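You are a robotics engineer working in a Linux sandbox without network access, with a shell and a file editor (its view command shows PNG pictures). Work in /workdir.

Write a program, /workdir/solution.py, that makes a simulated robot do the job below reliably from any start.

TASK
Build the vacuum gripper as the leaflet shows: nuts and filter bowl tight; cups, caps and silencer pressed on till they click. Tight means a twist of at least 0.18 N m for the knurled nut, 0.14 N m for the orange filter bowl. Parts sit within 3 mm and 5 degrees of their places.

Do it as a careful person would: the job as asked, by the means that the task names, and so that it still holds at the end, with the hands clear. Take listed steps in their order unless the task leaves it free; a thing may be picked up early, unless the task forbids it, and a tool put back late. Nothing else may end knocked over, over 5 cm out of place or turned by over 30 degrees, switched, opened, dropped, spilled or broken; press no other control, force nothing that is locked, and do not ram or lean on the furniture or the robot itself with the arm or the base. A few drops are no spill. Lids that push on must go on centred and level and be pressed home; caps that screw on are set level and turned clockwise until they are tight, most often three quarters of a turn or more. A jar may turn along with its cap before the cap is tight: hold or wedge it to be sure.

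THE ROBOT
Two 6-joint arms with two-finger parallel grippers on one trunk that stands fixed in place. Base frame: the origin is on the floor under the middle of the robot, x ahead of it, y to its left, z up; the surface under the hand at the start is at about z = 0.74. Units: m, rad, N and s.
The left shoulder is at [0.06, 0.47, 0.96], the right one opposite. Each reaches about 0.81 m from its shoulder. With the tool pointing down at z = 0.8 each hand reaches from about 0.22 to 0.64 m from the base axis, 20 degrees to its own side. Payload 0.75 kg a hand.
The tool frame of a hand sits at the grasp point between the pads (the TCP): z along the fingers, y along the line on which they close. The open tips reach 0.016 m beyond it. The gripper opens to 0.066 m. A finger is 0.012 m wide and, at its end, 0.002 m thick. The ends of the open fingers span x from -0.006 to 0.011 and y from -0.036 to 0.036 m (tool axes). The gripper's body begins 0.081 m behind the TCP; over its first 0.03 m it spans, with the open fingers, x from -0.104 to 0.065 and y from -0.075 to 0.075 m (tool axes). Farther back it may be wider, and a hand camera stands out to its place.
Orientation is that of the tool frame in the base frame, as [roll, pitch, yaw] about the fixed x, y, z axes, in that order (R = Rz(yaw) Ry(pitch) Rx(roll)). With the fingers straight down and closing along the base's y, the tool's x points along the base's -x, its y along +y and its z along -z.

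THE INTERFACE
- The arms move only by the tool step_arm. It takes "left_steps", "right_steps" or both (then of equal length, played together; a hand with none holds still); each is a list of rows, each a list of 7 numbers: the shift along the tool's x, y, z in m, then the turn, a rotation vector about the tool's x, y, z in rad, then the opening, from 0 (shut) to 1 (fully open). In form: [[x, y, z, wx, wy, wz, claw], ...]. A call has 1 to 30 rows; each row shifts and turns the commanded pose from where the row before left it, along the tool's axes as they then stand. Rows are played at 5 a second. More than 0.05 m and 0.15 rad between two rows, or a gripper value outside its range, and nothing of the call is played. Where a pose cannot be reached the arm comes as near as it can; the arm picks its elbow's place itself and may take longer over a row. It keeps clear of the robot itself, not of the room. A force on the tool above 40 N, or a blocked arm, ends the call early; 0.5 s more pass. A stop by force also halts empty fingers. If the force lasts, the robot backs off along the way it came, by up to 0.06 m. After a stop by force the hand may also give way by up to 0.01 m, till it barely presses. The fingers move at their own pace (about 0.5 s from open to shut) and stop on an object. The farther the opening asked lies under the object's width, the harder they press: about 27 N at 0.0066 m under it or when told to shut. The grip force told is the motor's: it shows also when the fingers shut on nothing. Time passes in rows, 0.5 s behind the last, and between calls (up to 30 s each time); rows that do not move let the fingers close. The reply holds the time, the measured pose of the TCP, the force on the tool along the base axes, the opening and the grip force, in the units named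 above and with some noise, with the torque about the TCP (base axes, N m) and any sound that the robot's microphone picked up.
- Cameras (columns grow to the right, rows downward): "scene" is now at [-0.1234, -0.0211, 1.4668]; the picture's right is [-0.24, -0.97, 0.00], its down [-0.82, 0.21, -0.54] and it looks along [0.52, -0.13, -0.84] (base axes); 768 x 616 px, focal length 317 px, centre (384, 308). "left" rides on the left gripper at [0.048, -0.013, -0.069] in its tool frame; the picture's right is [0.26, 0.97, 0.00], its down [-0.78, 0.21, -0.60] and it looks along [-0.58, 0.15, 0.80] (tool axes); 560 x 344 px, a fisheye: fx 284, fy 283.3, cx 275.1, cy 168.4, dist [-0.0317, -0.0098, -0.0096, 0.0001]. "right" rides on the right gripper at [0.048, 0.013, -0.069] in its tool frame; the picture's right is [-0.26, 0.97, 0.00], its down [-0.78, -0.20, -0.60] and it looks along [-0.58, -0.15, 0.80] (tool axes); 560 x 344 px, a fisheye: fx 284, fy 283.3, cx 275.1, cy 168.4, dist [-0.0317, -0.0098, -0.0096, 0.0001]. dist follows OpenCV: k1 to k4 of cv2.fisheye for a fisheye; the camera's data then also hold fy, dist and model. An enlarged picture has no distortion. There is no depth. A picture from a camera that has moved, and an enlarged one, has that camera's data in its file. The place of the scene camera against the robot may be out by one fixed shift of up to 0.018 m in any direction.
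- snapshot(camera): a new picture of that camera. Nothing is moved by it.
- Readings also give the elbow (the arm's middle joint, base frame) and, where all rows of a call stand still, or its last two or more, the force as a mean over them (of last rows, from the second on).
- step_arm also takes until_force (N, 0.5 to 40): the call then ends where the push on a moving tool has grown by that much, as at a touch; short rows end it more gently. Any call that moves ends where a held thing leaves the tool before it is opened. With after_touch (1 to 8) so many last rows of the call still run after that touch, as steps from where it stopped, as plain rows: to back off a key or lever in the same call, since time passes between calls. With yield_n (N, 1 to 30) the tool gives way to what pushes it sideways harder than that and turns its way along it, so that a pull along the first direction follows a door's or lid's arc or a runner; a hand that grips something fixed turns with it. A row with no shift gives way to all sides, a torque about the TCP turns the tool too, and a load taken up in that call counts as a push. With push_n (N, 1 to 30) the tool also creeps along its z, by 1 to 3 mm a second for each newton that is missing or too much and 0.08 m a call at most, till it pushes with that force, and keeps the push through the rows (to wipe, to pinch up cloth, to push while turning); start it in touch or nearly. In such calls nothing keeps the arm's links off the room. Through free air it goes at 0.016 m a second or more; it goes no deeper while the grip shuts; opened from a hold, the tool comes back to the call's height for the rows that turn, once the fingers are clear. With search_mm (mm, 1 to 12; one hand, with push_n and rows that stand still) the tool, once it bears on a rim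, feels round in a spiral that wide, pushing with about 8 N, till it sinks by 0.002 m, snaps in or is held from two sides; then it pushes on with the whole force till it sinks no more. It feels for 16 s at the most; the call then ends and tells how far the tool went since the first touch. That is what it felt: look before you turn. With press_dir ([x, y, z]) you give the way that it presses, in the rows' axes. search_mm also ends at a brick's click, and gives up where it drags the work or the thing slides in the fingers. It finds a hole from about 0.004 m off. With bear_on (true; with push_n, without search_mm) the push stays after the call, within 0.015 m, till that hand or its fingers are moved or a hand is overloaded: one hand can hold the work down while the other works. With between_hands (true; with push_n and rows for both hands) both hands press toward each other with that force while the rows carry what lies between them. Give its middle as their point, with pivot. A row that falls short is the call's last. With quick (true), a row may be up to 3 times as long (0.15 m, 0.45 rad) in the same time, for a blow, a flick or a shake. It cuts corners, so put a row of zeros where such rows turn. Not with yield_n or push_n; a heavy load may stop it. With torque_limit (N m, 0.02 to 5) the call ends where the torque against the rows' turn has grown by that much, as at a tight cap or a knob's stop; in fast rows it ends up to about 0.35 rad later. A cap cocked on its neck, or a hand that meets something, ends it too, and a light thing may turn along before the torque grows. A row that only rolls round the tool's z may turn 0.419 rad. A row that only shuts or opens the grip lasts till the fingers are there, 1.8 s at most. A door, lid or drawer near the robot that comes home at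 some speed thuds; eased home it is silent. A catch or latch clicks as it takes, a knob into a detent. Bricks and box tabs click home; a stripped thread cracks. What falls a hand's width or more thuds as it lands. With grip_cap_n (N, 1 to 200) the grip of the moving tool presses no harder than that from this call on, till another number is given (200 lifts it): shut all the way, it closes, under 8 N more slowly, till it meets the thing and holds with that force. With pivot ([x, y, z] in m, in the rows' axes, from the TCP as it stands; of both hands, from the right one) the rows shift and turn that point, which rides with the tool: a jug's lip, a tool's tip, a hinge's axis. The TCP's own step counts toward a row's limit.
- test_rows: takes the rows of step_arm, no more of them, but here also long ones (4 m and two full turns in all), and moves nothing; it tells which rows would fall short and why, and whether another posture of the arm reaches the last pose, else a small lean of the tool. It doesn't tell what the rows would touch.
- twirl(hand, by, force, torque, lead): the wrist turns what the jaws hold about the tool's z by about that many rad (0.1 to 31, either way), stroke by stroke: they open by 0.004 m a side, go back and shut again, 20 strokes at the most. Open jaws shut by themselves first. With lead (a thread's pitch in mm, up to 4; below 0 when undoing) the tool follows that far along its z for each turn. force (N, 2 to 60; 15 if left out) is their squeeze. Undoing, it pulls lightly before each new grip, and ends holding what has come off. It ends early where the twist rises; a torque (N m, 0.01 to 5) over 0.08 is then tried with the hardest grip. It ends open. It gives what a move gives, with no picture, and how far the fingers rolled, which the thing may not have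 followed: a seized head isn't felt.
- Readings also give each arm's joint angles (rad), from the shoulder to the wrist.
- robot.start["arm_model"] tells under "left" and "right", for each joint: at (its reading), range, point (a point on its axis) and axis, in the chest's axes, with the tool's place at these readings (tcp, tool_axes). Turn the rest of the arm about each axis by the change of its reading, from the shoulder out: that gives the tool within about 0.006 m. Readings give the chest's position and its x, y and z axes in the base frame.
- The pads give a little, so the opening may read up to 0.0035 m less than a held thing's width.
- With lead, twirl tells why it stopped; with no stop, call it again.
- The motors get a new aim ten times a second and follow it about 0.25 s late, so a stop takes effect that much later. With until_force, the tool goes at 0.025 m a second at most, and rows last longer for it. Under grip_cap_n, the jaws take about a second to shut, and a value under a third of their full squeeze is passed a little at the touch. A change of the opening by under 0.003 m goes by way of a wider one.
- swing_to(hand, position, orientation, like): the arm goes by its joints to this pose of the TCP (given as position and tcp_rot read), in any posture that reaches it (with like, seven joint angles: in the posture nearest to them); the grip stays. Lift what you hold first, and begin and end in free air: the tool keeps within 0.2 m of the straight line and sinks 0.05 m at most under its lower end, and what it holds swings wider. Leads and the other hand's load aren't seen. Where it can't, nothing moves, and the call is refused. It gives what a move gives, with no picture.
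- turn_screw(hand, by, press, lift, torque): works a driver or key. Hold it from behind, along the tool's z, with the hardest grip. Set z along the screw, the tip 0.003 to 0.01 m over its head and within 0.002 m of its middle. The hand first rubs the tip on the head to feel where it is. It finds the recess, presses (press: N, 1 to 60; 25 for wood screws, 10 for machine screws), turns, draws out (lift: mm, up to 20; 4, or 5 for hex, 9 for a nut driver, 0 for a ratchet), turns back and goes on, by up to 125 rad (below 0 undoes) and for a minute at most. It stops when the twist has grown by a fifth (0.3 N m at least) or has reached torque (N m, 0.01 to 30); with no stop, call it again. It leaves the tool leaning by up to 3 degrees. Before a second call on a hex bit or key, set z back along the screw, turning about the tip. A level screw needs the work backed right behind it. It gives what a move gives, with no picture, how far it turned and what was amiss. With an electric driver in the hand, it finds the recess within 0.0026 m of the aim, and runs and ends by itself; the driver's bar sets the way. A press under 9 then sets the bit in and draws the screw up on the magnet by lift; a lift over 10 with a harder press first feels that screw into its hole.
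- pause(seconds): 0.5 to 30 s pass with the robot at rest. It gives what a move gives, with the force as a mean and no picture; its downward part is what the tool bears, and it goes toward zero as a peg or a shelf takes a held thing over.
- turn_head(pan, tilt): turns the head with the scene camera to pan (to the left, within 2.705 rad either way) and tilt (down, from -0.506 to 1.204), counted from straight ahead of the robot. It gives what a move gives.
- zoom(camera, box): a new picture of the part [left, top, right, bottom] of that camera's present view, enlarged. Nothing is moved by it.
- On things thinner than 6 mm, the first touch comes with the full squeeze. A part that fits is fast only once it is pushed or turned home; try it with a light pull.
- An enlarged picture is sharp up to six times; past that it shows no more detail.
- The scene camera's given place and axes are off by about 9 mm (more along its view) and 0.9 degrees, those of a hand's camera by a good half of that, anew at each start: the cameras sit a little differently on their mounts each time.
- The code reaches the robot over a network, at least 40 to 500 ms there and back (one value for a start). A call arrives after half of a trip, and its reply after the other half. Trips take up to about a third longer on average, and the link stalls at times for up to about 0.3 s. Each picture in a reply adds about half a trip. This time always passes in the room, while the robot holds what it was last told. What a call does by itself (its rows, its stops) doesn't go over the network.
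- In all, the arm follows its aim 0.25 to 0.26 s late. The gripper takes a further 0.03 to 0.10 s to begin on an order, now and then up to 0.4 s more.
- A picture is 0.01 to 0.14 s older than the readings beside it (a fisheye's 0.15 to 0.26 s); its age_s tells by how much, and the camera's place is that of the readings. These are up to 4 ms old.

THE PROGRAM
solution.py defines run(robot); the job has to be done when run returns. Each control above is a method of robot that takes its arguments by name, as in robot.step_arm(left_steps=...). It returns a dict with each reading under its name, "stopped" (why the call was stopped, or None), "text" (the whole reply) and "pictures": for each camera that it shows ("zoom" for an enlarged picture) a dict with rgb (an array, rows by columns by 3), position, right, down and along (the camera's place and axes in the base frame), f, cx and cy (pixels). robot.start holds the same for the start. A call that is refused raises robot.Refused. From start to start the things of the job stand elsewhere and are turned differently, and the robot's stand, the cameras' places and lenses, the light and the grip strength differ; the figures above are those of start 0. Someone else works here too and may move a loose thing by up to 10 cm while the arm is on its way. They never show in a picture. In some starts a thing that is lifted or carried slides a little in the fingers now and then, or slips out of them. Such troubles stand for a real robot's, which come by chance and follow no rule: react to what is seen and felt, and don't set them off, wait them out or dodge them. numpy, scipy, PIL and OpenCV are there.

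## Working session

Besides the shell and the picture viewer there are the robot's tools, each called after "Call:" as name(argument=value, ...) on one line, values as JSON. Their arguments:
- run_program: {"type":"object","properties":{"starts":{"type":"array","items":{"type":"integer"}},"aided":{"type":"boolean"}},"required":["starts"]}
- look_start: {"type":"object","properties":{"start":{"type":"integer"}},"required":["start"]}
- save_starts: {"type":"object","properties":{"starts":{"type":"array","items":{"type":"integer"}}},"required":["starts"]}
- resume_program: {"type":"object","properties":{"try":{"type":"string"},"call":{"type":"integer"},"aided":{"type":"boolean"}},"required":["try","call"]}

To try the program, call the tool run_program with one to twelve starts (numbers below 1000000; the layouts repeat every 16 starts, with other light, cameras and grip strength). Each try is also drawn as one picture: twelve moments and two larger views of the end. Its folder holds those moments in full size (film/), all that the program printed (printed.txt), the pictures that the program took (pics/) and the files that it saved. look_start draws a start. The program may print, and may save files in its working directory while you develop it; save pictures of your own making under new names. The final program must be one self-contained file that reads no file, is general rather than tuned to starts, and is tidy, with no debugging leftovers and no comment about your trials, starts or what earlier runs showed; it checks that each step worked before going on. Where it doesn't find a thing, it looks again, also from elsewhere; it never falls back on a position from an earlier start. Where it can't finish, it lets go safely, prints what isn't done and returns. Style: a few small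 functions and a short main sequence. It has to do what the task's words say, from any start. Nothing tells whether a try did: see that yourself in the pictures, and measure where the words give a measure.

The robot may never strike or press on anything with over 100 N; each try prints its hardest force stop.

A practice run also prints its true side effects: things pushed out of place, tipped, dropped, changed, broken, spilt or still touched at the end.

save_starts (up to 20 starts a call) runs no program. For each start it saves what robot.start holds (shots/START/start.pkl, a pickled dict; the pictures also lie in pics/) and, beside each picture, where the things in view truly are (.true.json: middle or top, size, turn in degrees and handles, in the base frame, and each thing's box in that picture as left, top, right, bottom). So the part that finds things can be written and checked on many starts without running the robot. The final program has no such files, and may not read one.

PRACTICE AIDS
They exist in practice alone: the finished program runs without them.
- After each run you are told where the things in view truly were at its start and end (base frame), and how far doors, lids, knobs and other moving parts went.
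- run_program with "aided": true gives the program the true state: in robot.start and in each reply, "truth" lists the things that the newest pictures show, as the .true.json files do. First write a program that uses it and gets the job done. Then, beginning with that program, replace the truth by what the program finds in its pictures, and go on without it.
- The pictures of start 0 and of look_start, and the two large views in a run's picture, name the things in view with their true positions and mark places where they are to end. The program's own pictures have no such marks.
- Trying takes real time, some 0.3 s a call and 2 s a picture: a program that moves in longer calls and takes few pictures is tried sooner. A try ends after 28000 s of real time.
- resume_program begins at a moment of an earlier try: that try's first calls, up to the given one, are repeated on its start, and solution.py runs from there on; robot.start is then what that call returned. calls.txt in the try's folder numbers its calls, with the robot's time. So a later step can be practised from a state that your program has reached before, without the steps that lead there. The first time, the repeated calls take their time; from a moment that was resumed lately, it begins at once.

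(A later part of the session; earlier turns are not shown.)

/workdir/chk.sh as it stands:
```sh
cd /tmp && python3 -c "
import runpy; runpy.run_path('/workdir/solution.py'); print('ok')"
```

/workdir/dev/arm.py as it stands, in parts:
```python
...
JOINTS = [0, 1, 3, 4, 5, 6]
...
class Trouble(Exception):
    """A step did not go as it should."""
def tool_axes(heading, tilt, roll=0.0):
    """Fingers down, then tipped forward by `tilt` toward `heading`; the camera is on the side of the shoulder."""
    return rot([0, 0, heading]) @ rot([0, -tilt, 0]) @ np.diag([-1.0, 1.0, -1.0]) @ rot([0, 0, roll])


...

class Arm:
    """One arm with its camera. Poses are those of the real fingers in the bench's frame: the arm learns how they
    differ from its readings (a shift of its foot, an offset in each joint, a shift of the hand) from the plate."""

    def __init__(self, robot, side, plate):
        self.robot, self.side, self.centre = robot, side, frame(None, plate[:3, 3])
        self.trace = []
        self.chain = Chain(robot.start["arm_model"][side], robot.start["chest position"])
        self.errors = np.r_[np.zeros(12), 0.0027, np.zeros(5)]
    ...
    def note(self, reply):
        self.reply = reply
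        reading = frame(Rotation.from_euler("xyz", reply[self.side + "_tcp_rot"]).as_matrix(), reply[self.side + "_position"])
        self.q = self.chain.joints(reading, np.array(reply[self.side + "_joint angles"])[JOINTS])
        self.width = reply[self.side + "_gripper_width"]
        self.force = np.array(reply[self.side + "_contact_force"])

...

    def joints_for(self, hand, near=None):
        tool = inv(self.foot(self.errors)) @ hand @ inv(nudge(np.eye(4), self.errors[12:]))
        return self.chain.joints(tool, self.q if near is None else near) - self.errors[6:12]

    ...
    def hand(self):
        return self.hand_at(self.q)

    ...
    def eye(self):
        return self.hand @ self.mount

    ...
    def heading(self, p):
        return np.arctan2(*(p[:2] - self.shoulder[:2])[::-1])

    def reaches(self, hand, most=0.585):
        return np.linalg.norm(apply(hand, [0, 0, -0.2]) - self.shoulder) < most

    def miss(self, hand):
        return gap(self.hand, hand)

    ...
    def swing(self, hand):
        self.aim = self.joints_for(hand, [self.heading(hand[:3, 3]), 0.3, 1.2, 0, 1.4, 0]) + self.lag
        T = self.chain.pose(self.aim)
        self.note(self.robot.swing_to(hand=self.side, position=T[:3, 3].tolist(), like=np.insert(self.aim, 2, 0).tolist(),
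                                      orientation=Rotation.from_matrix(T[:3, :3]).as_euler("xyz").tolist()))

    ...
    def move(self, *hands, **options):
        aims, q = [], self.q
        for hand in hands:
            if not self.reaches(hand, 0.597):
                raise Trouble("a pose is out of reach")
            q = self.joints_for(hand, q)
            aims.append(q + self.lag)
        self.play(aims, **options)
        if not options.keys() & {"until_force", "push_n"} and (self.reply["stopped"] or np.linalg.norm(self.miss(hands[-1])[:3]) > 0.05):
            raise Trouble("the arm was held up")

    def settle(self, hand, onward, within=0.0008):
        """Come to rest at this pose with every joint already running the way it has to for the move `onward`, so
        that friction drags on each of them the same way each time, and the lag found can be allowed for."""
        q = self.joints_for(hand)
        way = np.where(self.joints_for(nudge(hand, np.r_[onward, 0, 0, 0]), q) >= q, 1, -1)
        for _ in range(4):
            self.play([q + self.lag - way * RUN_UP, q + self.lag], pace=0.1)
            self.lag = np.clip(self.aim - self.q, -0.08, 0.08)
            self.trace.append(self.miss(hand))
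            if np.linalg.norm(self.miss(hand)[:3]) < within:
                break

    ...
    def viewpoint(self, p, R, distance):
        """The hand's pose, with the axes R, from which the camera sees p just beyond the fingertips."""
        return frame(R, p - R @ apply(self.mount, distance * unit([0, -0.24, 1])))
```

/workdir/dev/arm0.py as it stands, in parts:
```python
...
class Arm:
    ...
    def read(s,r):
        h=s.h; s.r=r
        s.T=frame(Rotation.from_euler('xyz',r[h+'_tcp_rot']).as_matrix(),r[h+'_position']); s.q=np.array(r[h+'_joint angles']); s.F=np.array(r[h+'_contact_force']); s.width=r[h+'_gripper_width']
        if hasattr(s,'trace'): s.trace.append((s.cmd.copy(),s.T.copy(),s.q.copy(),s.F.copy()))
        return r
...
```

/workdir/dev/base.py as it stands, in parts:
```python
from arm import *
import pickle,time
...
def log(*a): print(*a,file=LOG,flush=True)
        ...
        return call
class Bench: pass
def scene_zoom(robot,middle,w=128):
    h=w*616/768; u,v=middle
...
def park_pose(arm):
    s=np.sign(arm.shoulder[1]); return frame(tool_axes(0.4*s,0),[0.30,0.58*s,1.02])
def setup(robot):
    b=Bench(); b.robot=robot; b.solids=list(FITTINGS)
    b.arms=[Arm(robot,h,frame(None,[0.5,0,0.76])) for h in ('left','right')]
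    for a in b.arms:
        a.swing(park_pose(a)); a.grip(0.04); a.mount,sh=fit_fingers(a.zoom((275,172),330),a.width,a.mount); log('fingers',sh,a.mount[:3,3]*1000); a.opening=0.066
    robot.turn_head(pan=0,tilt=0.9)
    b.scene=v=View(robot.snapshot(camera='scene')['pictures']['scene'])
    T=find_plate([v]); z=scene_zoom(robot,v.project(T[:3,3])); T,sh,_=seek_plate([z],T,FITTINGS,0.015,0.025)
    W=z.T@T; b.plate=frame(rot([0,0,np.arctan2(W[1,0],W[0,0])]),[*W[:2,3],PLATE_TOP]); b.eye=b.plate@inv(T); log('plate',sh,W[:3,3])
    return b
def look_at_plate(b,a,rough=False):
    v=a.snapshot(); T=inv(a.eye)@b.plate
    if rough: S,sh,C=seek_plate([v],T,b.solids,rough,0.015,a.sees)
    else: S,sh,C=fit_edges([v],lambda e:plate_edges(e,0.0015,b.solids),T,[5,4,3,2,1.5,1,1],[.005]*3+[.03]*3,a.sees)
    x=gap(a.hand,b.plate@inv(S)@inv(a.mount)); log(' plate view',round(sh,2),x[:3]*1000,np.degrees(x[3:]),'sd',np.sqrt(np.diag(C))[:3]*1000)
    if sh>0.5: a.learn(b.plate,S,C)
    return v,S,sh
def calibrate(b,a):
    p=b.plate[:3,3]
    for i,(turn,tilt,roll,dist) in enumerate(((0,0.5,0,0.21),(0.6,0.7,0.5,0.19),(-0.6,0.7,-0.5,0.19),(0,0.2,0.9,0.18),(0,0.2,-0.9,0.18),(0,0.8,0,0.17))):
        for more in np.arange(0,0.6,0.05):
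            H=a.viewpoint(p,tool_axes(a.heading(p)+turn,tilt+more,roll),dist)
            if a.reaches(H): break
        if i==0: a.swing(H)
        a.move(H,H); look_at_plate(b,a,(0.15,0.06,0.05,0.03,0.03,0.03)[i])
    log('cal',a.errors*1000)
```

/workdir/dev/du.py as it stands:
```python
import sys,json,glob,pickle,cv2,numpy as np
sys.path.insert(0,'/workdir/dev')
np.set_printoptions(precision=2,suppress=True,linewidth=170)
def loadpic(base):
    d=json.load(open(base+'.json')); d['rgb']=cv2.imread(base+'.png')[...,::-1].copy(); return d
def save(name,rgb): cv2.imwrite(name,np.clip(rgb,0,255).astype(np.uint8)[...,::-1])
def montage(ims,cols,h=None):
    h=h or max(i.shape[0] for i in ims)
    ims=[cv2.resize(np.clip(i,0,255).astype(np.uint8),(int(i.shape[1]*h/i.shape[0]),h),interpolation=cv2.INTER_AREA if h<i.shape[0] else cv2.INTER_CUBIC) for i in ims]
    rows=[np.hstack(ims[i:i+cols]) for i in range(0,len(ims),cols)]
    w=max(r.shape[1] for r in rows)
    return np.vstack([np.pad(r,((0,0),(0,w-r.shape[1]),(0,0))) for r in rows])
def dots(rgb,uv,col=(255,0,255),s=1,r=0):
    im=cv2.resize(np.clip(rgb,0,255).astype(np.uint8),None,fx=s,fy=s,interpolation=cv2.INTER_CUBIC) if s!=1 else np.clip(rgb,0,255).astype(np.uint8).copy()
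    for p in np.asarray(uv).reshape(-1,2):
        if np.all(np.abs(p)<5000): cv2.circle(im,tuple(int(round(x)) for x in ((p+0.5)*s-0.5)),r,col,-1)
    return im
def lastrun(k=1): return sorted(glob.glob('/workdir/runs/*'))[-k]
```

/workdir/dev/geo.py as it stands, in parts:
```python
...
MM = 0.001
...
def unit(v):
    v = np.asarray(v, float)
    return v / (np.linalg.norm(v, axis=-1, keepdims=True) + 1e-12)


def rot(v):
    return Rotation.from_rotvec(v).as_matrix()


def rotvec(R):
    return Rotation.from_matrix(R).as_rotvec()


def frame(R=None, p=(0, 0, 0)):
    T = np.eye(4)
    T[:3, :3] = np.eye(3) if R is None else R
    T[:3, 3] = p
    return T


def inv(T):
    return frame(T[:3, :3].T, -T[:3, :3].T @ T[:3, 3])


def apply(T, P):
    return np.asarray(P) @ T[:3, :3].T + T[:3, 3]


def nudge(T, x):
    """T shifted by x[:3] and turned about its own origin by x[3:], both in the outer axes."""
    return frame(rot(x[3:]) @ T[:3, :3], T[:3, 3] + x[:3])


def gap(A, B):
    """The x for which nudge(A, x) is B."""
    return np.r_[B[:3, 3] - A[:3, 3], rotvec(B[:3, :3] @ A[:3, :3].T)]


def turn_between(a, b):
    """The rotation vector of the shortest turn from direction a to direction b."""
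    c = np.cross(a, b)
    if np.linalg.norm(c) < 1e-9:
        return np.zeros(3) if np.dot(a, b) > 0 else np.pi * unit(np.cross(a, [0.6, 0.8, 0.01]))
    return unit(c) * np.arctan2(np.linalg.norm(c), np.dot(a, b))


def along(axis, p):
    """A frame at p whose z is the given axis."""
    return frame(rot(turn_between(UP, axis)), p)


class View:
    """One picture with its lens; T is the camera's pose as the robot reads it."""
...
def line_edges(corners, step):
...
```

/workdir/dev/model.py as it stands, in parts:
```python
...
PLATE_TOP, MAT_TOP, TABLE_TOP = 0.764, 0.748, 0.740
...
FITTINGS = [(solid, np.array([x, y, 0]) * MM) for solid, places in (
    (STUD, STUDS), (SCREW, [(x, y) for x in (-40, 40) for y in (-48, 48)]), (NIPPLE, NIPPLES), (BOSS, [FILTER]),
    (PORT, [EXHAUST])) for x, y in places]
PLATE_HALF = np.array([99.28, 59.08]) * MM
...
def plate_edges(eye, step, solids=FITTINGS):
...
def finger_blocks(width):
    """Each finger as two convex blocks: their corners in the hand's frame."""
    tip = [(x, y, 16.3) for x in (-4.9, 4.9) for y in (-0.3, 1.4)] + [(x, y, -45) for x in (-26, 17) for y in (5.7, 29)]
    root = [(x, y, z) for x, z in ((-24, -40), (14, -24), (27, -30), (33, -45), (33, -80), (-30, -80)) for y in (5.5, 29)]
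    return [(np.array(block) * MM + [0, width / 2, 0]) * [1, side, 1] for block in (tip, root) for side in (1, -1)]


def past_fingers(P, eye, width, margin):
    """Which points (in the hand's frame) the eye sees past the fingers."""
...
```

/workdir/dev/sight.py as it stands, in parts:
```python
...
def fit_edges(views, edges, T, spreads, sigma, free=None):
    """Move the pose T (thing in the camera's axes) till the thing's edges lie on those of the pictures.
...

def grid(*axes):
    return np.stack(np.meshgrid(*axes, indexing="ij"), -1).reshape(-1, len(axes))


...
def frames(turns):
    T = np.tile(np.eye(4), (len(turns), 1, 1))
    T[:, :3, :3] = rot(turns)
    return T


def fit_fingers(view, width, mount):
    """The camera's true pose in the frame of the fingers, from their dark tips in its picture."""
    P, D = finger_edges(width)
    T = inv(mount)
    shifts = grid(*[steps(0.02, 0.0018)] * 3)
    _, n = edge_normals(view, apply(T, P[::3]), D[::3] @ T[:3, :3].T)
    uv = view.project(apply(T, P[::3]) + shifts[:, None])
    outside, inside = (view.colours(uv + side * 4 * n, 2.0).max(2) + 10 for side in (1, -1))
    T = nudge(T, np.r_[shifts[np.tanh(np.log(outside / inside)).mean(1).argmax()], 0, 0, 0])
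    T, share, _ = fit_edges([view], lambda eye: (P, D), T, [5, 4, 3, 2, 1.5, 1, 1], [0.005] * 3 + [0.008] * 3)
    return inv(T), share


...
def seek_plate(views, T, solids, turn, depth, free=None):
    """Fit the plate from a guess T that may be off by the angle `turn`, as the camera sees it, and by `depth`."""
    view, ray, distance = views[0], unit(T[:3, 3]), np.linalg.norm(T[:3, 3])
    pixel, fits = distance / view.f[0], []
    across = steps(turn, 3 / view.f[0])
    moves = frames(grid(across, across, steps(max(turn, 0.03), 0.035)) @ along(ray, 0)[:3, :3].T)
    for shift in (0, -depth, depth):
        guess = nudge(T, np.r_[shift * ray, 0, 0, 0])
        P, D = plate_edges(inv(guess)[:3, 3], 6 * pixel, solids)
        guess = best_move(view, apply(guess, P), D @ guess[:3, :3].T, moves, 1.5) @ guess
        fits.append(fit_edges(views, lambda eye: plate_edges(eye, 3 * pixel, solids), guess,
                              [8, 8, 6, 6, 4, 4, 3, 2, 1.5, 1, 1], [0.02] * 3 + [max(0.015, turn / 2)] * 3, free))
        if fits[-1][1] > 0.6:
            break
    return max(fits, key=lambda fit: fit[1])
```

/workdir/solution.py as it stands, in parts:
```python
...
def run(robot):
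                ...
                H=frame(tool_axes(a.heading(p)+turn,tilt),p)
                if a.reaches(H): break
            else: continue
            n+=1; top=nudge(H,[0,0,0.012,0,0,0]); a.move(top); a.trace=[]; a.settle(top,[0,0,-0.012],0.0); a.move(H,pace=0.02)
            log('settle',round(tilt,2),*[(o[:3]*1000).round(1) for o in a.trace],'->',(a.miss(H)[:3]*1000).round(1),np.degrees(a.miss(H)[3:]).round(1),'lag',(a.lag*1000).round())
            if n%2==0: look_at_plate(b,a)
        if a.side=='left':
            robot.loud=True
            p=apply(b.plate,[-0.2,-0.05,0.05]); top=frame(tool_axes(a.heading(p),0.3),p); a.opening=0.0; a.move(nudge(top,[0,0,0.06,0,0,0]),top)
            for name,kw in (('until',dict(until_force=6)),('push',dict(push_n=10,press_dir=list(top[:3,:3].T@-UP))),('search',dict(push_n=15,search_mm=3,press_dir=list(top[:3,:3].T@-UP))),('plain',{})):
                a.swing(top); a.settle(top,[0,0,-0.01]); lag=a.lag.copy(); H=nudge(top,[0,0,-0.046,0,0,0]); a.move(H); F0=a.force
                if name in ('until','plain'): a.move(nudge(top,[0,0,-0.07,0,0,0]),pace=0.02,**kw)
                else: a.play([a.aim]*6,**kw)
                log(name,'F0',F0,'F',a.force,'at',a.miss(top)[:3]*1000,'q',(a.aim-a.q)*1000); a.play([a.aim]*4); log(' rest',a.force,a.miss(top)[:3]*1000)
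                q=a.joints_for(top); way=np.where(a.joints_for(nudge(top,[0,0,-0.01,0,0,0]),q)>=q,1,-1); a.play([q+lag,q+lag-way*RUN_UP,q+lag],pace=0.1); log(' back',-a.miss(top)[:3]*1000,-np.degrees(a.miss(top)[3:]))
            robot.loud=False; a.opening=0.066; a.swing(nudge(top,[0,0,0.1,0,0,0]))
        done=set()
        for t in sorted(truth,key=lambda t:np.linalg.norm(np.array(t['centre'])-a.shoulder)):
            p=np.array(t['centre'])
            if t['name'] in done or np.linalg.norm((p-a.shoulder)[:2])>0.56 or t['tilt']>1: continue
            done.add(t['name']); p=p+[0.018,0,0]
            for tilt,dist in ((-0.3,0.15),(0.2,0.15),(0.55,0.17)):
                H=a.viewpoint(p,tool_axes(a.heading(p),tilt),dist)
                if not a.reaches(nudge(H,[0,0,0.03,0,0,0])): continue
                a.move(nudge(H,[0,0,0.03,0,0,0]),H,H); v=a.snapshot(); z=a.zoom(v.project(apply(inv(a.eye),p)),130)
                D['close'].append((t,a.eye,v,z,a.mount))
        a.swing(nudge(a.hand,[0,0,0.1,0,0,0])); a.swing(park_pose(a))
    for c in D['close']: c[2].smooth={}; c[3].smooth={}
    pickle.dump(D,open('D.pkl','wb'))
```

Call:
run_program(starts=[12], aided=true)

```text
start 12: the program crashed; ended at 19 s after 15 calls; force stops 0; side effects: vg plate is still touched; picture: runs/012_start12/film.png
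truly, at the start (base frame, m): blue spacer middle [0.592, -0.152, 0.756], turned 124.0 degrees; blue spacer middle [0.313, 0.161, 0.756], turned 95.0 degrees; blue spacer middle [0.356, -0.112, 0.756], turned 79.0 degrees; blue spacer middle [0.326, 0.28, 0.756], turned 164.0 degrees; filter cartridge middle [0.475, 0.278, 0.761], turned -18.0 degrees; knurled nut middle [0.308, 0.213, 0.754], turned 45.0 degrees; suction cup middle [0.398, -0.397, 0.761], turned -132.0 degrees; knurled nut middle [0.61, 0.203, 0.748], turned -107.0 degrees; suction cup middle [0.523, -0.269, 0.761], turned 109.0 degrees; knurled nut middle [0.48, 0.143, 0.754], turned -59.0 degrees; suction cup middle [0.52, 0.089, 0.761], turned 10.0 degrees; knurled nut middle [0.47, 0.319, 0.754], turned 150.0 degrees; suction cup middle [0.411, -0.326, 0.761], turned -132.0 degrees; red blanking cap middle [0.374, -0.161, 0.756], turned 63.0 degrees; orange filter bowl middle [0.349, -0.001, 0.764], turned -68.0 degrees; bronze silencer middle [0.356, -0.307, 0.766], turned -54.0 degrees
truly, at the end (base frame, m): blue spacer middle [0.592, -0.152, 0.756], turned 124.0 degrees; blue spacer middle [0.313, 0.161, 0.756], turned 95.0 degrees; blue spacer middle [0.356, -0.112, 0.756], turned 79.0 degrees; blue spacer middle [0.326, 0.28, 0.756], turned 164.0 degrees; filter cartridge middle [0.475, 0.278, 0.761], turned -18.0 degrees; knurled nut middle [0.308, 0.213, 0.754], turned 45.0 degrees; suction cup middle [0.398, -0.397, 0.761], turned -132.0 degrees; knurled nut middle [0.61, 0.203, 0.748], turned -107.0 degrees; suction cup middle [0.523, -0.269, 0.761], turned 109.0 degrees; knurled nut middle [0.48, 0.143, 0.754], turned -59.0 degrees; suction cup middle [0.52, 0.089, 0.761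], turned 10.0 degrees; knurled nut middle [0.47, 0.319, 0.754], turned 150.0 degrees; suction cup middle [0.411, -0.326, 0.761], turned -132.0 degrees; red blanking cap middle [0.609, -0.219, 0.748], turned -60.0 degrees; red blanking cap middle [0.374, -0.161, 0.756], turned 63.0 degrees; orange filter bowl middle [0.349, -0.001, 0.764], turned -68.0 degrees
Traceback (most recent call last):
  File "solution.py", line 7, in run
    calibrate(b,a); log(a.reply['text'])
    ~~~~~~~~~^^^^^
  File "/workdir/dev/base.py", line 46, in calibrate
    a.move(H,H); look_at_plate(b,a,(0.15,0.06,0.05,0.03,0.03,0.03)[i])
    ~~~~~~^^^^^
  File "/workdir/dev/arm.py", line 145, in move
    raise Trouble("the arm was held up")
arm.Trouble: the arm was held up
```

```bash
cd /workdir; cat runs/012_start12/log.txt | cut -c1-420
```

```text
fingers 1.0 [ 48.64 -11.48 -70.81]
fingers 0.986221 [ 42.05  11.51 -66.68]
plate 0.8390571 [ 0.51 -0.07  0.78]
 plate view 0.82 [23.12 -1.94 -2.06] [-0.82  1.58  3.47] sd [0.1  0.12 0.36]
 plate view 0.79 [ 0.38 -0.08 -0.22] [-0.26 -0.1   0.16] sd [0.11 0.1  0.31]
```

View /workdir/runs/012_start12/film.png

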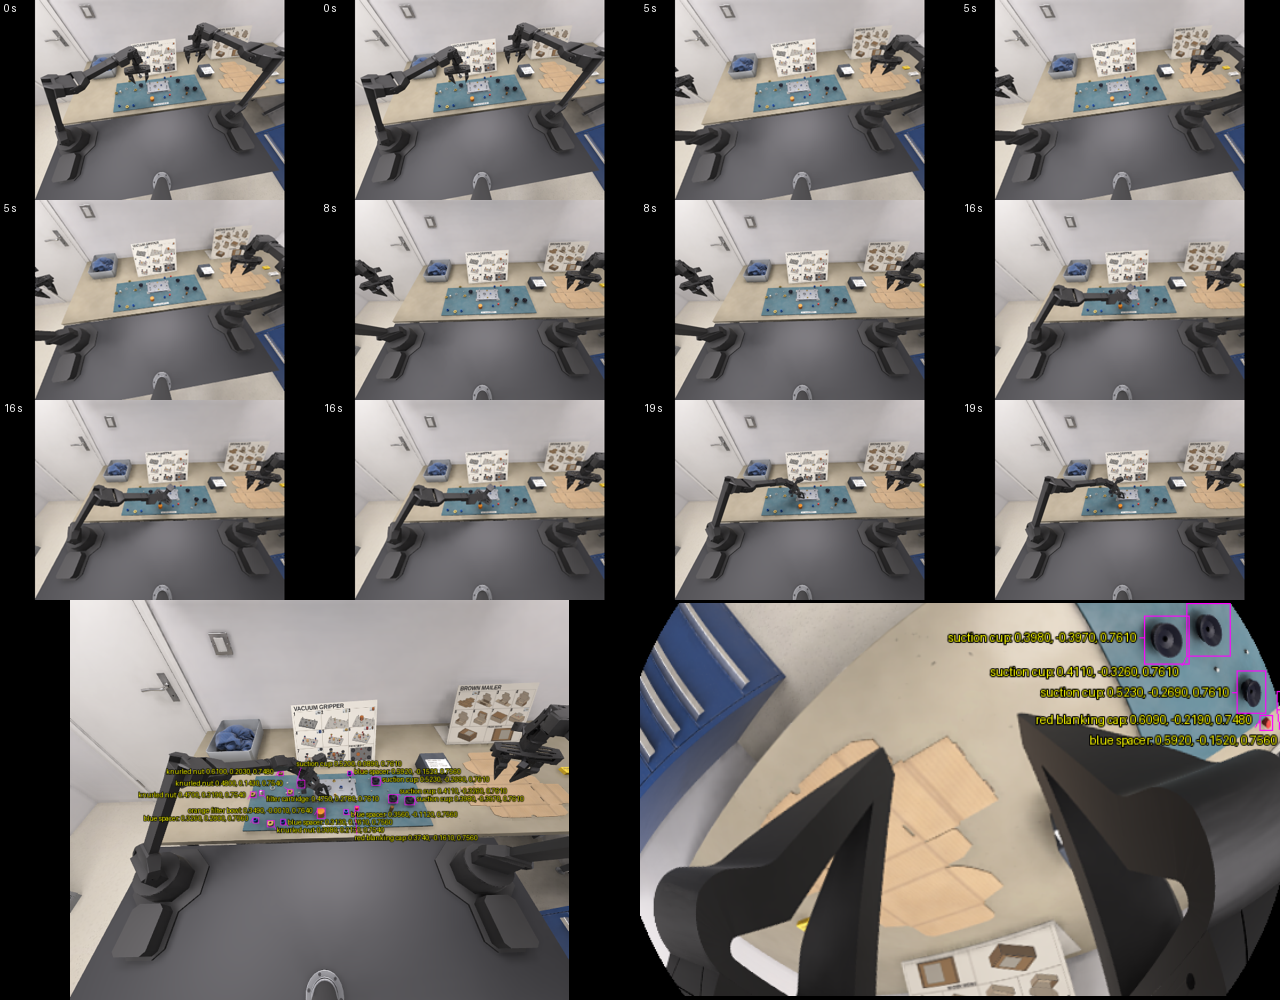

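```bash
cd /workdir; cat runs/012_start12/calls.txt; ls runs/012_start12/pics
```

```text
1 2.3 s swing_to
2 3.3 s step_arm
3 3.4 s zoom
4 5.3 s swing_to
5 6.2 s step_arm
6 6.3 s zoom
7 7.7 s turn_head
8 7.8 s snapshot
9 8.0 s zoom
10 10.7 s swing_to
11 11.9 s step_arm
12 12.0 s snapshot
13 16.2 s step_arm
14 16.2 s snapshot
15 18.5 s step_arm
000_left.json
000_left.png
000_right.json
000_right.png
000_scene.json
000_scene.png
003_zoom.json
003_zoom.png
007_zoom.json
007_zoom.png
009_scene.json
009_scene.png
010_zoom.json
010_zoom.png
013_left.json
013_left.png
016_left.json
016_left.png
```

```bash
cd /workdir; cat > /tmp/t.py <<'E'
import sys,time; sys.path.insert(0,'/workdir/dev')
from du import *
from sight import *
from scipy.optimize import least_squares
class Chain:
    def __init__(self, model, chest):
        points = np.array([*model["point"], model["tcp"]])[[1, 3, 5, 7]] + chest
        self.shoulder, self.links = points[0], np.linalg.norm(np.diff(points, axis=0), axis=1)
    def pose(self, q):
        upper = rot([0, 0, q[0]]) @ rot([0, q[1], 0])
        fore = upper @ rot([0, q[2], 0])
        R = fore @ rot([q[3], 0, 0]) @ rot([0, q[4], 0]) @ rot([q[5], 0, 0]) @ rot([0, np.pi / 2, 0])
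        return frame(R, self.shoulder + self.links @ [upper[:, 0], fore[:, 0], R[:, 2]])
    def joints(self, T, roll=0.0):
        a, b, c = self.links
        x, y, z = T[:3, 3] - c * T[:3, 2] - self.shoulder
        bend = np.arccos(np.clip((x * x + y * y + z * z - a * a - b * b) / (2 * a * b), -1, 1))
        waist, dip = np.arctan2(y, x), -np.arctan2(z, np.hypot(x, y)) - np.arctan2(b * np.sin(bend), a + b * np.cos(bend))
        W = (rot([0, 0, waist]) @ rot([0, dip + bend, 0])).T @ T[:3, :3] @ rot([0, -np.pi / 2, 0])
        s = 1 if np.cos(np.arctan2(W[1, 0], -W[2, 0]) - roll) > 0 else -1
        return np.array([waist, dip, bend, np.arctan2(s * W[1, 0], -s * W[2, 0]), s * np.arccos(np.clip(W[0, 0], -1, 1)), np.arctan2(s * W[0, 1], s * W[0, 2])])
D=pickle.load(open('/workdir/runs/005_start13/D.pkl','rb'))
for h in ('left','right'):
    ch=Chain(D['model'][h],[0,0,0.9601]); print(ch.links); data=[]
    for r in D['views']:
        if r['h']!=h: continue
        T=frame(Rotation.from_euler('xyz',r['r'][h+'_tcp_rot']).as_matrix(),r['r'][h+'_position']); qr=np.array(r['r'][h+'_joint angles'])[[0,1,3,4,5,6]]; v=View(r['pic'])
        q=ch.joints(T,qr[3]); assert np.abs(gap(ch.pose(q),T)).max()<1e-8
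        M=inv(T)@v.T
        S,sh,C=fit_edges([v],lambda e:plate_edges(e,0.0015),r['Tc'],[4,3,2,1.5,1,1],[.005]*3+[.03]*3,lambda P:past_fingers(apply(M,P),M[:3,3],0.066,0.003))
        if sh>0.65: data.append((q,M,S,C,ch.joints(r['cmd'],qr[3])-q))
    print(len(data),'zero',qr-q); M=data[0][1]
    def loads(q):
        upper = rot([0, 0, q[0]]) @ rot([0, q[1], 0]); fore = upper @ rot([0, q[2], 0]); w=fore@rot([q[3],0,0]); R=ch.pose(q)[:3,:3]
        c=R@[-0.01,0,0.09]; g=lambda ax,l: np.cross(l,-UP)@ax
        return np.array([0,g(upper[:,1],.3*upper[:,0]+.15*fore[:,0])/.4,g(upper[:,1],.3*fore[:,0]+.5*c)/.3,g(fore[:,0],c)/.09,g(w[:,1],c)/.09,g(R[:,2],c)/.01])
    P0=frame(rot([0,0,-np.pi/2]),[.49,-.02,.764])
    for mode in ('const','grav','tanh','lag','both'):
        def res(x,raw=False):
            out=[]
            for q,_,S,C,lag in data:
                L=loads(q); ex={'const':0,'grav':L*x[18:24],'tanh':np.tanh(L*5)*x[18:24],'lag':lag/0.01*x[18:24],'both':L*x[18:24]+np.tanh(L*5)*x[24:]}[mode]
                e=gap(inv(ch.pose(q+x[6:12]+ex)@nudge(M,x[12:18]))@nudge(P0,x[:6]),S)
                out.append(e if raw else np.linalg.solve(np.linalg.cholesky(C+np.diag([1.5e-4]*3+[1.5e-3]*3)**2),e))
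            return np.array(out) if raw else np.r_[np.concatenate(out),x/np.r_[.03,.03,.01,.005,.005,.03,[.01]*3,[.04]*3,[.007]*3,[.01]*3,[.02]*12]]
        s=least_squares(res,np.zeros(30)); e=res(s.x,True); print(h,mode,round(s.cost),'rms',np.sqrt((e**2).mean(0))*1000,'dq',s.x[6:12]*1000,'k',s.x[18:]*1000 if mode=='both' else s.x[18:24]*1000)
E
python3 /tmp/t.py
```

```text
[0.31 0.3  0.2 ]
26 zero [ 1.81  1.38  0.19 -0.68  0.    1.16]
left const 2030 rms [1.77 1.38 1.67 7.07 9.88 6.43] dq [ -2.65 -42.29 -38.94  45.74   0.89   7.43] k [0. 0. 0. 0. 0. 0.]
left grav 565 rms [0.7  0.73 0.99 9.28 6.92 3.7 ] dq [ -2.58 -22.41 -24.58  48.19   7.43   8.  ] k [ -0.    -3.81  -5.45 -32.15 -48.49   2.29]
left tanh 790 rms [0.92 0.99 0.87 7.05 6.18 3.43] dq [ -2.4  -44.15  -5.9   49.06   5.02   9.37] k [  0.    -0.95 -19.22  -6.81 -20.29   4.15]
left lag 777 rms [0.99 0.78 1.47 4.59 8.96 5.59] dq [ -2.32 -24.   -32.47  50.5   -2.28  14.61] k [ -6.17   0.64   1.46 -10.42   6.09 -12.37]
left both 502 rms [0.67 0.66 0.96 8.67 6.35 4.05] dq [ -2.53 -15.7   -6.01  49.39   6.63   8.66] k [  0.    -4.12   0.61   9.91 -39.19  44.55   0.   -11.86 -22.03 -12.31  -5.19  -9.9 ]
[0.31 0.3  0.2 ]
24 zero [ 0.    1.38  0.19 -0.    0.    0.  ]
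right const 34 rms [0.17 0.2  0.47 2.61 2.47 1.9 ] dq [  0.27   1.86   2.28 -18.25  22.36 -13.51] k [0. 0. 0. 0. 0. 0.]
right grav 33 rms [0.16 0.21 0.48 2.6  2.48 1.9 ] dq [  0.27   4.93   3.26 -18.06  22.09 -13.46] k [ 0.   -0.41 -1.06  3.39  0.31  0.98]
right tanh 33 rms [0.17 0.21 0.48 2.6  2.46 1.83] dq [  0.27   5.94   0.66 -18.11  22.12 -13.48] k [-0.   -3.1   2.47  0.88  0.01 -0.17]
right lag 27 rms [0.14 0.16 0.46 2.57 2.41 1.93] dq [  0.26   3.02   1.3  -18.36  22.59 -13.84] k [-0.09 -0.09  0.12  0.93  0.27  1.18]
right both 31 rms [0.15 0.2  0.47 2.59 2.35 2.03] dq [  0.29   5.65   0.72 -17.9   21.88 -13.34] k [-0.   -0.26 -1.28  1.3   0.27 25.8   0.   -1.03  2.83  0.54  0.11 -6.48]
```

```bash
cd /workdir; sed -i "s/q=ch.joints(T,qr\[3\])/qr=qr*np.array([-1,1,1,-1,1,-1])**(h=='left'); q=ch.joints(T,qr[3])/" /tmp/t.py; python3 /tmp/t.py | head -7; python3 -c "
import pickle; st=pickle.load(open('/workdir/shots/13/start.pkl','rb')); print(st['arm_model']['left'])"
```

```text
[0.31 0.3  0.2 ]
26 zero [ 0.    1.38  0.19 -0.    0.    0.  ]
left const 47 rms [0.2  0.23 0.38 2.47 2.12 2.61] dq [ -2.4    3.57   1.25  48.45 -37.92  10.43] k [0. 0. 0. 0. 0. 0.]
left grav 42 rms [0.17 0.23 0.39 2.55 2.09 2.46] dq [ -2.41  -0.44   3.99  48.71 -37.61  10.31] k [-0.    1.8  -1.32  1.78 -0.56 -3.04]
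left tanh 42 rms [0.18 0.22 0.38 2.46 2.18 2.64] dq [ -2.41  -4.53   0.21  48.58 -37.44  10.35] k [-0.    7.95  1.4   0.79 -0.49 -0.84]
left lag 43 rms [0.19 0.23 0.38 2.52 2.21 2.48] dq [ -2.4    3.39   2.46  48.64 -38.73  10.15] k [0.53 0.09 0.08 0.88 0.17 1.34]
left both 42 rms [0.17 0.23 0.39 2.55 2.1  2.47] dq [ -2.41  -4.02   0.63  48.65 -37.71  10.33] k [-0.    1.56 -1.18 -0.21  0.12 -4.85 -0.    4.24  3.2   0.68 -0.3   0.46]
{'at': [0.61104, 0.08378, 0.0, 1.48685, -0.00052, 1.5872, 0.60755], 'range': [[-3.05433, 3.05433], [-1.81514, 1.22173], [0.0, 0.0], [0.03491, 3.10669], [-3.05433, 3.05433], [-1.8326, 2.19911], [-3.05433, 3.05433]], 'point': [[0.06, 0.47, -0.048], [0.06, 0.47, 0.0], [0.06, 0.47, 0.0], [0.1292, 0.4215, 0.294], [0.293, 0.3068, 0.294], [0.3749, 0.2494, 0.294], [0.3735, 0.2504, 0.1893]], 'axis': [[0.0, 0.0, -1.0], [0.5738, 0.819, 0.0], [0.0, 0.0, 0.0], [0.5738, 0.819, 0.0], [-0.819, 0.5738, -0.0002], [0.5738, 0.819, 0.0005], [0.0131, -0.0097, 0.9999]], 'slides': [False, False, False, False, False, False, False], 'tcp': [0.3723, 0.2514, 0.0943], 'tool_axes': [[-0.9999, 0.0026, 0.0123], [0.0027, 0.9999, 0.0097], [-0.0123, 0.0097, -0.9999]]}
```

```bash
cd /workdir
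python3 - <<'E'
s=open('dev/geo.py').read()
i=s.index("def rot(v):"); j=s.index("def nudge(")
s=s[:i]+'''def rot(v):
    v = np.array(v, float)
    return Rotation.from_rotvec(v.reshape(-1, 3)).as_matrix().reshape(*v.shape, 3)


def about(axis, angle):
    """Rotations about the x, y or z axis (0, 1, 2)."""
    return rot(np.multiply.outer(angle, np.eye(3)[axis]))


def rotvec(R):
    return Rotation.from_matrix(R).as_rotvec()


def frame(R=None, p=(0, 0, 0)):
    R = np.eye(3) if R is None else R
    T = np.zeros((*R.shape[:-2], 4, 4))
    T[..., :3, :3], T[..., :3, 3], T[..., 3, 3] = R, p, 1
    return T


def inv(T):
    return np.linalg.inv(T)


def apply(T, P):
    return np.asarray(P) @ T[:3, :3].T + T[:3, 3]


def shifted(T, shift):
    return frame(None, shift) @ T


def grid(*axes):
    return np.stack(np.meshgrid(*axes, indexing="ij"), -1).reshape(-1, len(axes))


def steps(span, step):
    return step * np.arange(-round(span / step), round(span / step) + 1)


'''+s[j:]
open('dev/geo.py','w').write(s)
s=open('dev/sight.py').read()
i=s.index("def grid("); j=s.index("def fit_fingers(")
s=s[:i]+s[j:]
s=s.replace("moves = frames(grid(across, across, steps(max(turn, 0.03), 0.035)) @ along(ray, 0)[:3, :3].T)","moves = frame(rot(grid(across, across, steps(max(turn, 0.03), 0.035)) @ along(ray, 0)[:3, :3].T))")
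open('dev/sight.py','w').write(s)
s=open('dev/arm.py').read()
i=s.index("class Chain:"); j=s.index("class Arm:")
s=s[:i]+'''class Chain:
    """An arm as waist, dip of the upper arm, bend of the elbow, and roll, pitch and roll of the wrist."""

    def __init__(self, model, chest):
        points = np.array([*model["point"], model["tcp"]])[[1, 3, 5, 7]] + chest
        self.shoulder, self.links = points[0], np.linalg.norm(np.diff(points, axis=0), axis=1)
        self.signs = np.where([1, 0, 0, 1, 0, 1], np.sign(model["axis"][0][2]), 1)
        at = np.array(model["at"])[JOINTS] * self.signs
        self.zero = at - self.joints(frame(np.transpose(model["tool_axes"]), points[3]), at[3])
        self.zero[3:] = 0
        self.low, self.high = np.array(model["range"])[JOINTS].T - self.zero

    def pose(self, q):
        upper = about(2, q[0]) @ about(1, q[1])
        fore = upper @ about(1, q[2])
        R = fore @ about(0, q[3]) @ about(1, q[4]) @ about(0, q[5]) @ about(1, np.pi / 2)
        return frame(R, self.shoulder + self.links @ [upper[:, 0], fore[:, 0], R[:, 2]])

    def joints(self, T, roll=0.0):
        """The joints for one pose or many, with the forearm rolled less than a quarter turn from `roll`."""
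        a, b, c = self.links
        x, y, z = np.moveaxis(T[..., :3, 3] - c * T[..., :3, 2] - self.shoulder, -1, 0)
        bend = np.arccos(np.clip((x * x + y * y + z * z - a * a - b * b) / (2 * a * b), -1, 1))
        waist, dip = np.arctan2(y, x), -np.arctan2(z, np.hypot(x, y)) - np.arctan2(b * np.sin(bend), a + b * np.cos(bend))
        W = about(1, -dip - bend) @ about(2, -waist) @ T[..., :3, :3] @ about(1, -np.pi / 2)
        s = np.where(np.cos(np.arctan2(W[..., 1, 0], -W[..., 2, 0]) - roll) > 0, 1, -1)
        return np.stack([waist, dip, bend, np.arctan2(s * W[..., 1, 0], -s * W[..., 2, 0]),
                         s * np.arccos(np.clip(W[..., 0, 0], -1, 1)), np.arctan2(s * W[..., 0, 1], s * W[..., 0, 2])], -1)


'''+s[j:]
s=s.replace('np.array(reply[self.side + "_joint angles"])[JOINTS])','reply[self.side + "_joint angles"][4] * self.chain.signs[3])')
s=s.replace('''    def joints_for(self, hand, near=None):''','''    def joints_for(self, hand, roll=0.0):''').replace("self.chain.joints(tool, self.q if near is None else near)","self.chain.joints(tool, roll)")
i=s.index("    def reaches("); j=s.index("    def miss(")
s=s[:i]+'''    def strain(self, hands):
        """How awkward each pose is for the arm: 0 at ease, 1 at the edge of what it can hold well."""
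        q = self.joints_for(hands)
        spare = np.minimum(self.chain.high - q, q - self.chain.low) / [0.3, 0.1, 0.3, 0.3, 0.3, 0.3]
        bend, roll, pitch = np.moveaxis(np.abs(q[..., 2:5]), -1, 0)
        return np.max([1.4 - spare.min(-1), (0.75 - bend) / 0.27, (roll - 0.6) / 0.7, (0.7 - pitch) / 0.35, 0 * bend], axis=0)

    def within_reach(self, hand):
        """The pose, drawn back toward the shoulder as far as its reach requires."""
        wrist = apply(hand, [0, 0, -self.chain.links[2]]) - self.shoulder
        level = wrist * [1, 1, 0]
        return shifted(hand, -unit(level) * max(0, np.linalg.norm(level) - np.sqrt(0.588 ** 2 - wrist[2] ** 2)))

'''+s[j:]
s=s.replace("self.joints_for(hand, [self.heading(hand[:3, 3]), 0.3, 1.2, 0, 1.4, 0]) + self.lag","self.joints_for(hand) + self.lag")
s=s.replace("like=np.insert(self.aim, 2, 0).tolist(),","like=like.tolist(),").replace("        T = self.chain.pose(self.aim)\n        self.note(self.robot.swing_to","        T, like = self.chain.pose(self.aim), np.insert((self.aim + self.chain.zero) * self.chain.signs, 2, 0)\n        self.note(self.robot.swing_to")
s=s.replace('''            if not self.reaches(hand, 0.597):
                raise Trouble("a pose is out of reach")
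            q = self.joints_for(hand, q)
''','''            q = self.joints_for(hand, q[3])
            if q[2] < 0.3:
                raise Trouble("a pose is out of reach")
''')
s=s.replace("q = self.joints_for(hand)\n        way = np.where(self.joints_for(nudge(hand, np.r_[onward, 0, 0, 0]), q) >= q, 1, -1)","q = self.joints_for(hand, self.q[3])\n        way = np.where(self.joints_for(shifted(hand, onward), q[3]) >= q, 1, -1)")
s=s.replace("return frame(R, p - R @ apply(","return frame(R, p - R @ apply(")
s=s.replace('''    return rot([0, 0, heading]) @ rot([0, -tilt, 0]) @ np.diag([-1.0, 1.0, -1.0]) @ rot([0, 0, roll])''','''    return about(2, heading) @ about(1, np.pi - tilt) @ about(2, roll)''')
open('dev/arm.py','w').write(s)
s=open('dev/model.py').read()
s+='''

def hand_points(width, camera_side):
    """Points all over the underside of the hand, and how far each is to keep from other things."""
    def lining(corners):
        hull = ConvexHull(corners)
        pairs = {tuple(sorted(face[[i, i - 1]])) for face in hull.simplices for i in range(3)}
        return np.vstack([line_edges(corners[list(pair)], 7 * MM)[0] for pair in pairs] + [corners])

    boxes = [((-33, 33), (-75, 75), (-105, -81)), ((-106, -58), (-24, 24), (-150, -100)), ((-35, 35), (-32, 32), (-210, -130))]
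    camera = [(x, 13 * camera_side + y, z) for x, z in ((56, -63), (39, -75), (67, -79), (52, -92)) for y in (-12, 12)]
    P = np.vstack([lining(block) for block in finger_blocks(width) + [grid(*box) * MM for box in boxes] + [np.array(camera) * MM]])
    P = P[np.unique(np.round(P / (6 * MM)), axis=0, return_index=True)[1]]
    P = np.vstack([P, *(block[:4] for block in finger_blocks(width)[:2])])
    return P, np.interp(P[:, 2], [-0.1, -0.05, 0.016], [0.012, 0.006, 0.0005])
'''
open('dev/model.py','w').write(s)
E
cat > dev/bench.py <<'E'
from arm import *

# ---------------------------------------------------------------- what is on the bench


class Bench:
    def __init__(self):
        self.plate, self.parts, self.extra = None, [], []

    def floor(self, P):
        local = np.abs(apply(inv(self.plate), P)[..., :2, None] - np.array([[0, 0], [0, -0.05]]))
        return np.where((local[..., 0] < PLATE_HALF + 0.012).all(-1), PLATE_TOP,
                        np.where((local[..., 1] < [0.405, 0.165]).all(-1), MAT_TOP, TABLE_TOP))

    def posts(self, but=None):
        """Everything that stands up, as upright cylinders: x, y, radius, top."""
        posts = [[*apply(self.plate, p)[:2], solid.radius, PLATE_TOP + solid.high] for solid, p in FITTINGS if solid.high > 0.003]
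        return np.array(posts + self.extra)

    def room(self, hands, points, margins, but=None):
        """For each pose of the hand, by how much its points keep more than their margins from everything."""
        P = np.einsum("nij,pj->npi", hands[:, :3, :3], points) + hands[:, None, :3, 3]
        room = np.minimum((P[..., 2] - self.floor(P) - margins).min(1), 0.02)
        for x, y, radius, top in self.posts(but):
            n, p = np.nonzero((P[..., 2] < top + 0.03) & (np.abs(P[..., 0] - x) < radius + 0.03))
            beside = np.hypot(P[n, p, 0] - x, P[n, p, 1] - y) - radius - 0.002
            np.minimum.at(room, n, np.maximum(beside, P[n, p, 2] - top) - margins[p])
        return room

    def cost(self, arm, hands, width, but=None, spare=0.0):
        """How unhandy each pose is; infinite where the arm cannot take it or the hand has no room."""
        flat = hands.reshape(-1, 4, 4)
        cost = arm.strain(flat)
        able = (cost < 1) & (flat[:, 2, 2] < -0.5)
        room = self.room(flat[able], *hand_points(width, np.sign(arm.mount[1, 3])), but) - spare
        cost[~able] = np.inf
        cost[able] = np.where(room > 0, cost[able] ** 2 + np.exp(-room / 0.004), np.inf)
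        return cost.reshape(hands.shape[:-2])
E
python3 - <<'E'
s=open('/workdir/dev/base.py').read()
s=s.replace("from arm import *","from bench import *").replace("class Bench: pass\n","")
i=s.index("def calibrate(")
s=s[:i]+'''def best_view(b,a,p,turn,tilt,roll,dist,spare):
    o=grid(turn+steps(0.4,0.2),tilt+steps(0.4,0.1),[roll]); H=a.viewpoint(p,tool_axes(a.heading(p)+o[:,0],o[:,1],o[:,2]),dist)
    c=b.cost(a,H,0.066,spare=0); c[b.room(H,*hand_points(0.066,np.sign(a.mount[1,3])))<0.0]=np.inf
    c=b.cost(a,shifted(H,[0,0,-spare]),0.066)+np.where(a.strain(H)<1,0,np.inf)+10*((o-[turn,tilt,roll])**2).sum(1)
    return H[c.argmin()] if np.isfinite(c.min()) else None
def travel(b,a,H):
    if a.hand[2,3]<0.895: a.move(shifted(a.hand,[0,0,min(0.03,0.9-a.hand[2,3])]),a.within_reach(shifted(a.hand,[0,0,0.9-a.hand[2,3]])))
    a.swing(a.within_reach(shifted(H,[0,0,max(0,0.91-H[2,3])]))); a.lag=np.clip(a.aim-a.q,-.08,.08)
def calibrate(b,a):
    p=b.plate[:3,3]
    for i,(turn,tilt,roll,dist) in enumerate(((0,0.4,0,0.24),(0.6,0.5,0.5,0.21),(-0.6,0.5,-0.5,0.21),(0,0.2,0.9,0.19),(0,0.2,-0.9,0.19),(0,0.7,0,0.2))):
        H=best_view(b,a,p,turn,tilt,roll,dist,0.04 if i==0 else 0.025)
        if H is None: log('no view',i); continue
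        if i==0: travel(b,a,H)
        a.move(H,H); look_at_plate(b,a,(0.15,0.06,0.05,0.03,0.03,0.03)[i])
    log('cal',a.errors*1000)
'''
open('/workdir/dev/base.py','w').write(s)
s=open('/workdir/solution.py').read()
s=s.replace("    for a in b.arms:\n        calibrate","    b.extra=[[t['centre'][0]+.018,t['centre'][1],.03,t['foot_top_z'][1]] for t in truth]\n    for a in b.arms:\n        calibrate")
s=s.replace("if a.reaches(H): break","if a.strain(H)<0.9: break").replace("a.joints_for(nudge(top,[0,0,-0.01,0,0,0]),q)","a.joints_for(nudge(top,[0,0,-0.01,0,0,0]))")
s=s.replace("p=apply(b.plate,[-0.2,-0.05,0.05])","p=apply(b.plate,[-0.19,-0.12,0.05])")
i=s.index("            for tilt,dist in"); j=s.index("                a.move(nudge(H,[0,0,0.03,0,0,0]),H,H)")
s=s[:i]+'''            for tilt,dist in ((-0.3,0.15),(0.2,0.15),(0.75,0.15)):
                H=best_view(b,a,p,0,tilt,0,dist,0.012)
                if H is None: continue
                if tilt<0: travel(b,a,H)
'''+s[j:].replace("a.move(nudge(H,[0,0,0.03,0,0,0]),H,H)","a.move(a.within_reach(nudge(H,[0,0,0.03,0,0,0])),H,H)").replace("a.swing(nudge(a.hand,[0,0,0.1,0,0,0])); a.swing(park_pose(a))","travel(b,a,park_pose(a))")
open('/workdir/solution.py','w').write(s)
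E
cat > /tmp/t.py <<'E'
import sys,time,os; sys.path.insert(0,'/workdir/dev'); os.chdir('/tmp')
from base import *
class R: start=pickle.load(open('/workdir/shots/12/start.pkl','rb'))
b=Bench(); b.plate=frame(about(2,-np.pi/2),[.51,-.07,.764])
for h in ('left','right'):
    a=Arm(R,h,b.plate); print(a.chain.zero,a.chain.low,a.chain.high,a.q,R.start[h+'_joint angles'],a.mount[:3,3],len(hand_points(.066,1)[0]))
    for i,(turn,tilt,roll,dist) in enumerate(((0,0.4,0,0.24),(0.6,0.5,0.5,0.21),(-0.6,0.5,-0.5,0.21),(0,0.2,0.9,0.19),(0,0.2,-0.9,0.19),(0,0.7,0,0.2))):
        t=time.time(); H=best_view(b,a,b.plate[:3,3],turn,tilt,roll,dist,0.04 if i==0 else 0.025); print(time.time()-t,None if H is None else (H[:3,3],a.joints_for(H)))
E
python3 /tmp/t.py; sh chk.sh
```

```text
[0.   1.38 0.2  0.   0.   0.  ] [-3.05 -3.19 -0.16 -3.05 -1.83 -3.05] [ 3.05 -0.15  2.91  3.05  2.2   3.05] [-0.96 -0.84  0.81 -0.    1.62 -0.96] [0.962, 0.539, 0.0, 1.002, 0.002, 1.618, 0.955] [ 0.04 -0.01 -0.07] 957
okTraceback (most recent call last):
  File "/tmp/t.py", line 8, in <module>
    t=time.time(); H=best_view(b,a,b.plate[:3,3],turn,tilt,roll,dist,0.04 if i==0 else 0.025); print(time.time()-t,None if H is None else (H[:3,3],a.joints_for(H)))
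                     ~~~~~~~~~^^^^^^^^^^^^^^^^^^^^^^^^^^^^^^^^^^^^^^^^^^^^^^^^^^^^^^^^^^^^^^^
  File "/workdir/dev/base.py", line 39, in best_view
    o=grid(turn+steps(0.4,0.2),tilt+steps(0.4,0.1),[roll]); H=a.viewpoint(p,tool_axes(a.heading(p)+o[:,0],o[:,1],o[:,2]),dist)
                                                                                      ~~~~~~~~~^^^
  File "/workdir/dev/arm.py", line 94, in heading
    return np.arctan2(*(p[:2] - self.shoulder[:2])[::-1])
                                ^^^^^^^^^^^^^
  File "/workdir/dev/arm.py", line 91, in shoulder
    return apply(self.foot(self.errors), self.chain.points[1])
                                         ^^^^^^^^^^^^^^^^^
AttributeError: 'Chain' object has no attribute 'points'. Did you mean: 'joints'?
```

```bash
cd /workdir; sed -i 's/self.chain.points\[1\]/self.chain.shoulder/' dev/arm.py; python3 /tmp/t.py; sh chk.sh
```

```text
[0.   1.38 0.2  0.   0.   0.  ] [-3.05 -3.19 -0.16 -3.05 -1.83 -3.05] [ 3.05 -0.15  2.91  3.05  2.2   3.05] [-0.96 -0.84  0.81 -0.    1.62 -0.96] [0.962, 0.539, 0.0, 1.002, 0.002, 1.618, 0.955] [ 0.04 -0.01 -0.07] 957
0.04112648963928223 (array([0.44, 0.  , 0.88]), array([-0.9 , -0.68,  0.96,  0.01,  0.89, -0.03]))
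0.036603450775146484 (array([ 0.43, -0.04,  0.85]), array([-1.05, -0.52,  0.78,  0.42,  0.97, -0.46]))
0.03505134582519531 (array([0.48, 0.01, 0.86]), array([-0.73, -0.54,  0.82, -0.41,  0.95,  0.43]))
0.03237199783325195 (array([ 0.48, -0.01,  0.85]), array([-0.85, -0.47,  0.69, -0.01,  0.96,  0.93]))
0.03543257713317871 (array([ 0.46, -0.05,  0.86]), array([-0.92, -0.42,  0.57,  0.02,  1.02, -0.95]))
0.039011240005493164 (array([ 0.46, -0.  ,  0.85]), array([-0.82, -0.61,  0.98, -0.18,  0.72,  0.36]))
[0.   1.38 0.2  0.   0.   0.  ] [-3.05 -3.19 -0.16 -3.05 -1.83 -3.05] [ 3.05 -0.15  2.91  3.05  2.2   3.05] [ 0.37 -1.21  1.25  0.    1.55  0.37] [0.372, 0.162, 0.0, 1.442, 0.003, 1.553, 0.368] [ 0.05  0.01 -0.07] 957
0.042337894439697266 (array([ 0.44, -0.12,  0.9 ]), array([ 0.75, -0.93,  1.34, -0.01,  0.86,  0.03]))
0.046472787857055664 (array([ 0.47, -0.14,  0.86]), array([ 0.55, -0.87,  1.43,  0.54,  0.72, -0.64]))
0.04814434051513672 (array([ 0.42, -0.09,  0.86]), array([ 0.94, -0.85,  1.41, -0.55,  0.74,  0.67]))
0.04005742073059082 (array([ 0.47, -0.07,  0.87]), array([ 0.77, -0.65,  0.93, -0.01,  1.09,  0.95]))
0.042851924896240234 (array([ 0.49, -0.11,  0.86]), array([ 0.7 , -0.68,  1.  ,  0.01,  1.05, -0.93]))
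0.041509389877319336 (array([ 0.42, -0.14,  0.81]), array([ 0.75, -0.9 ,  1.95,  0.05, -0.39, -0.03]))
ok
```

```bash
cd /workdir; sed -i 's/        if i==0: travel(b,a,H)/        if i==0 or a.joints_for(H)[4]*a.q[4]<0: travel(b,a,H)/' dev/base.py; sed -i 's/if tilt<0: travel(b,a,H)/travel(b,a,H)/' solution.py; sh chk.sh
```

```text
ok
```

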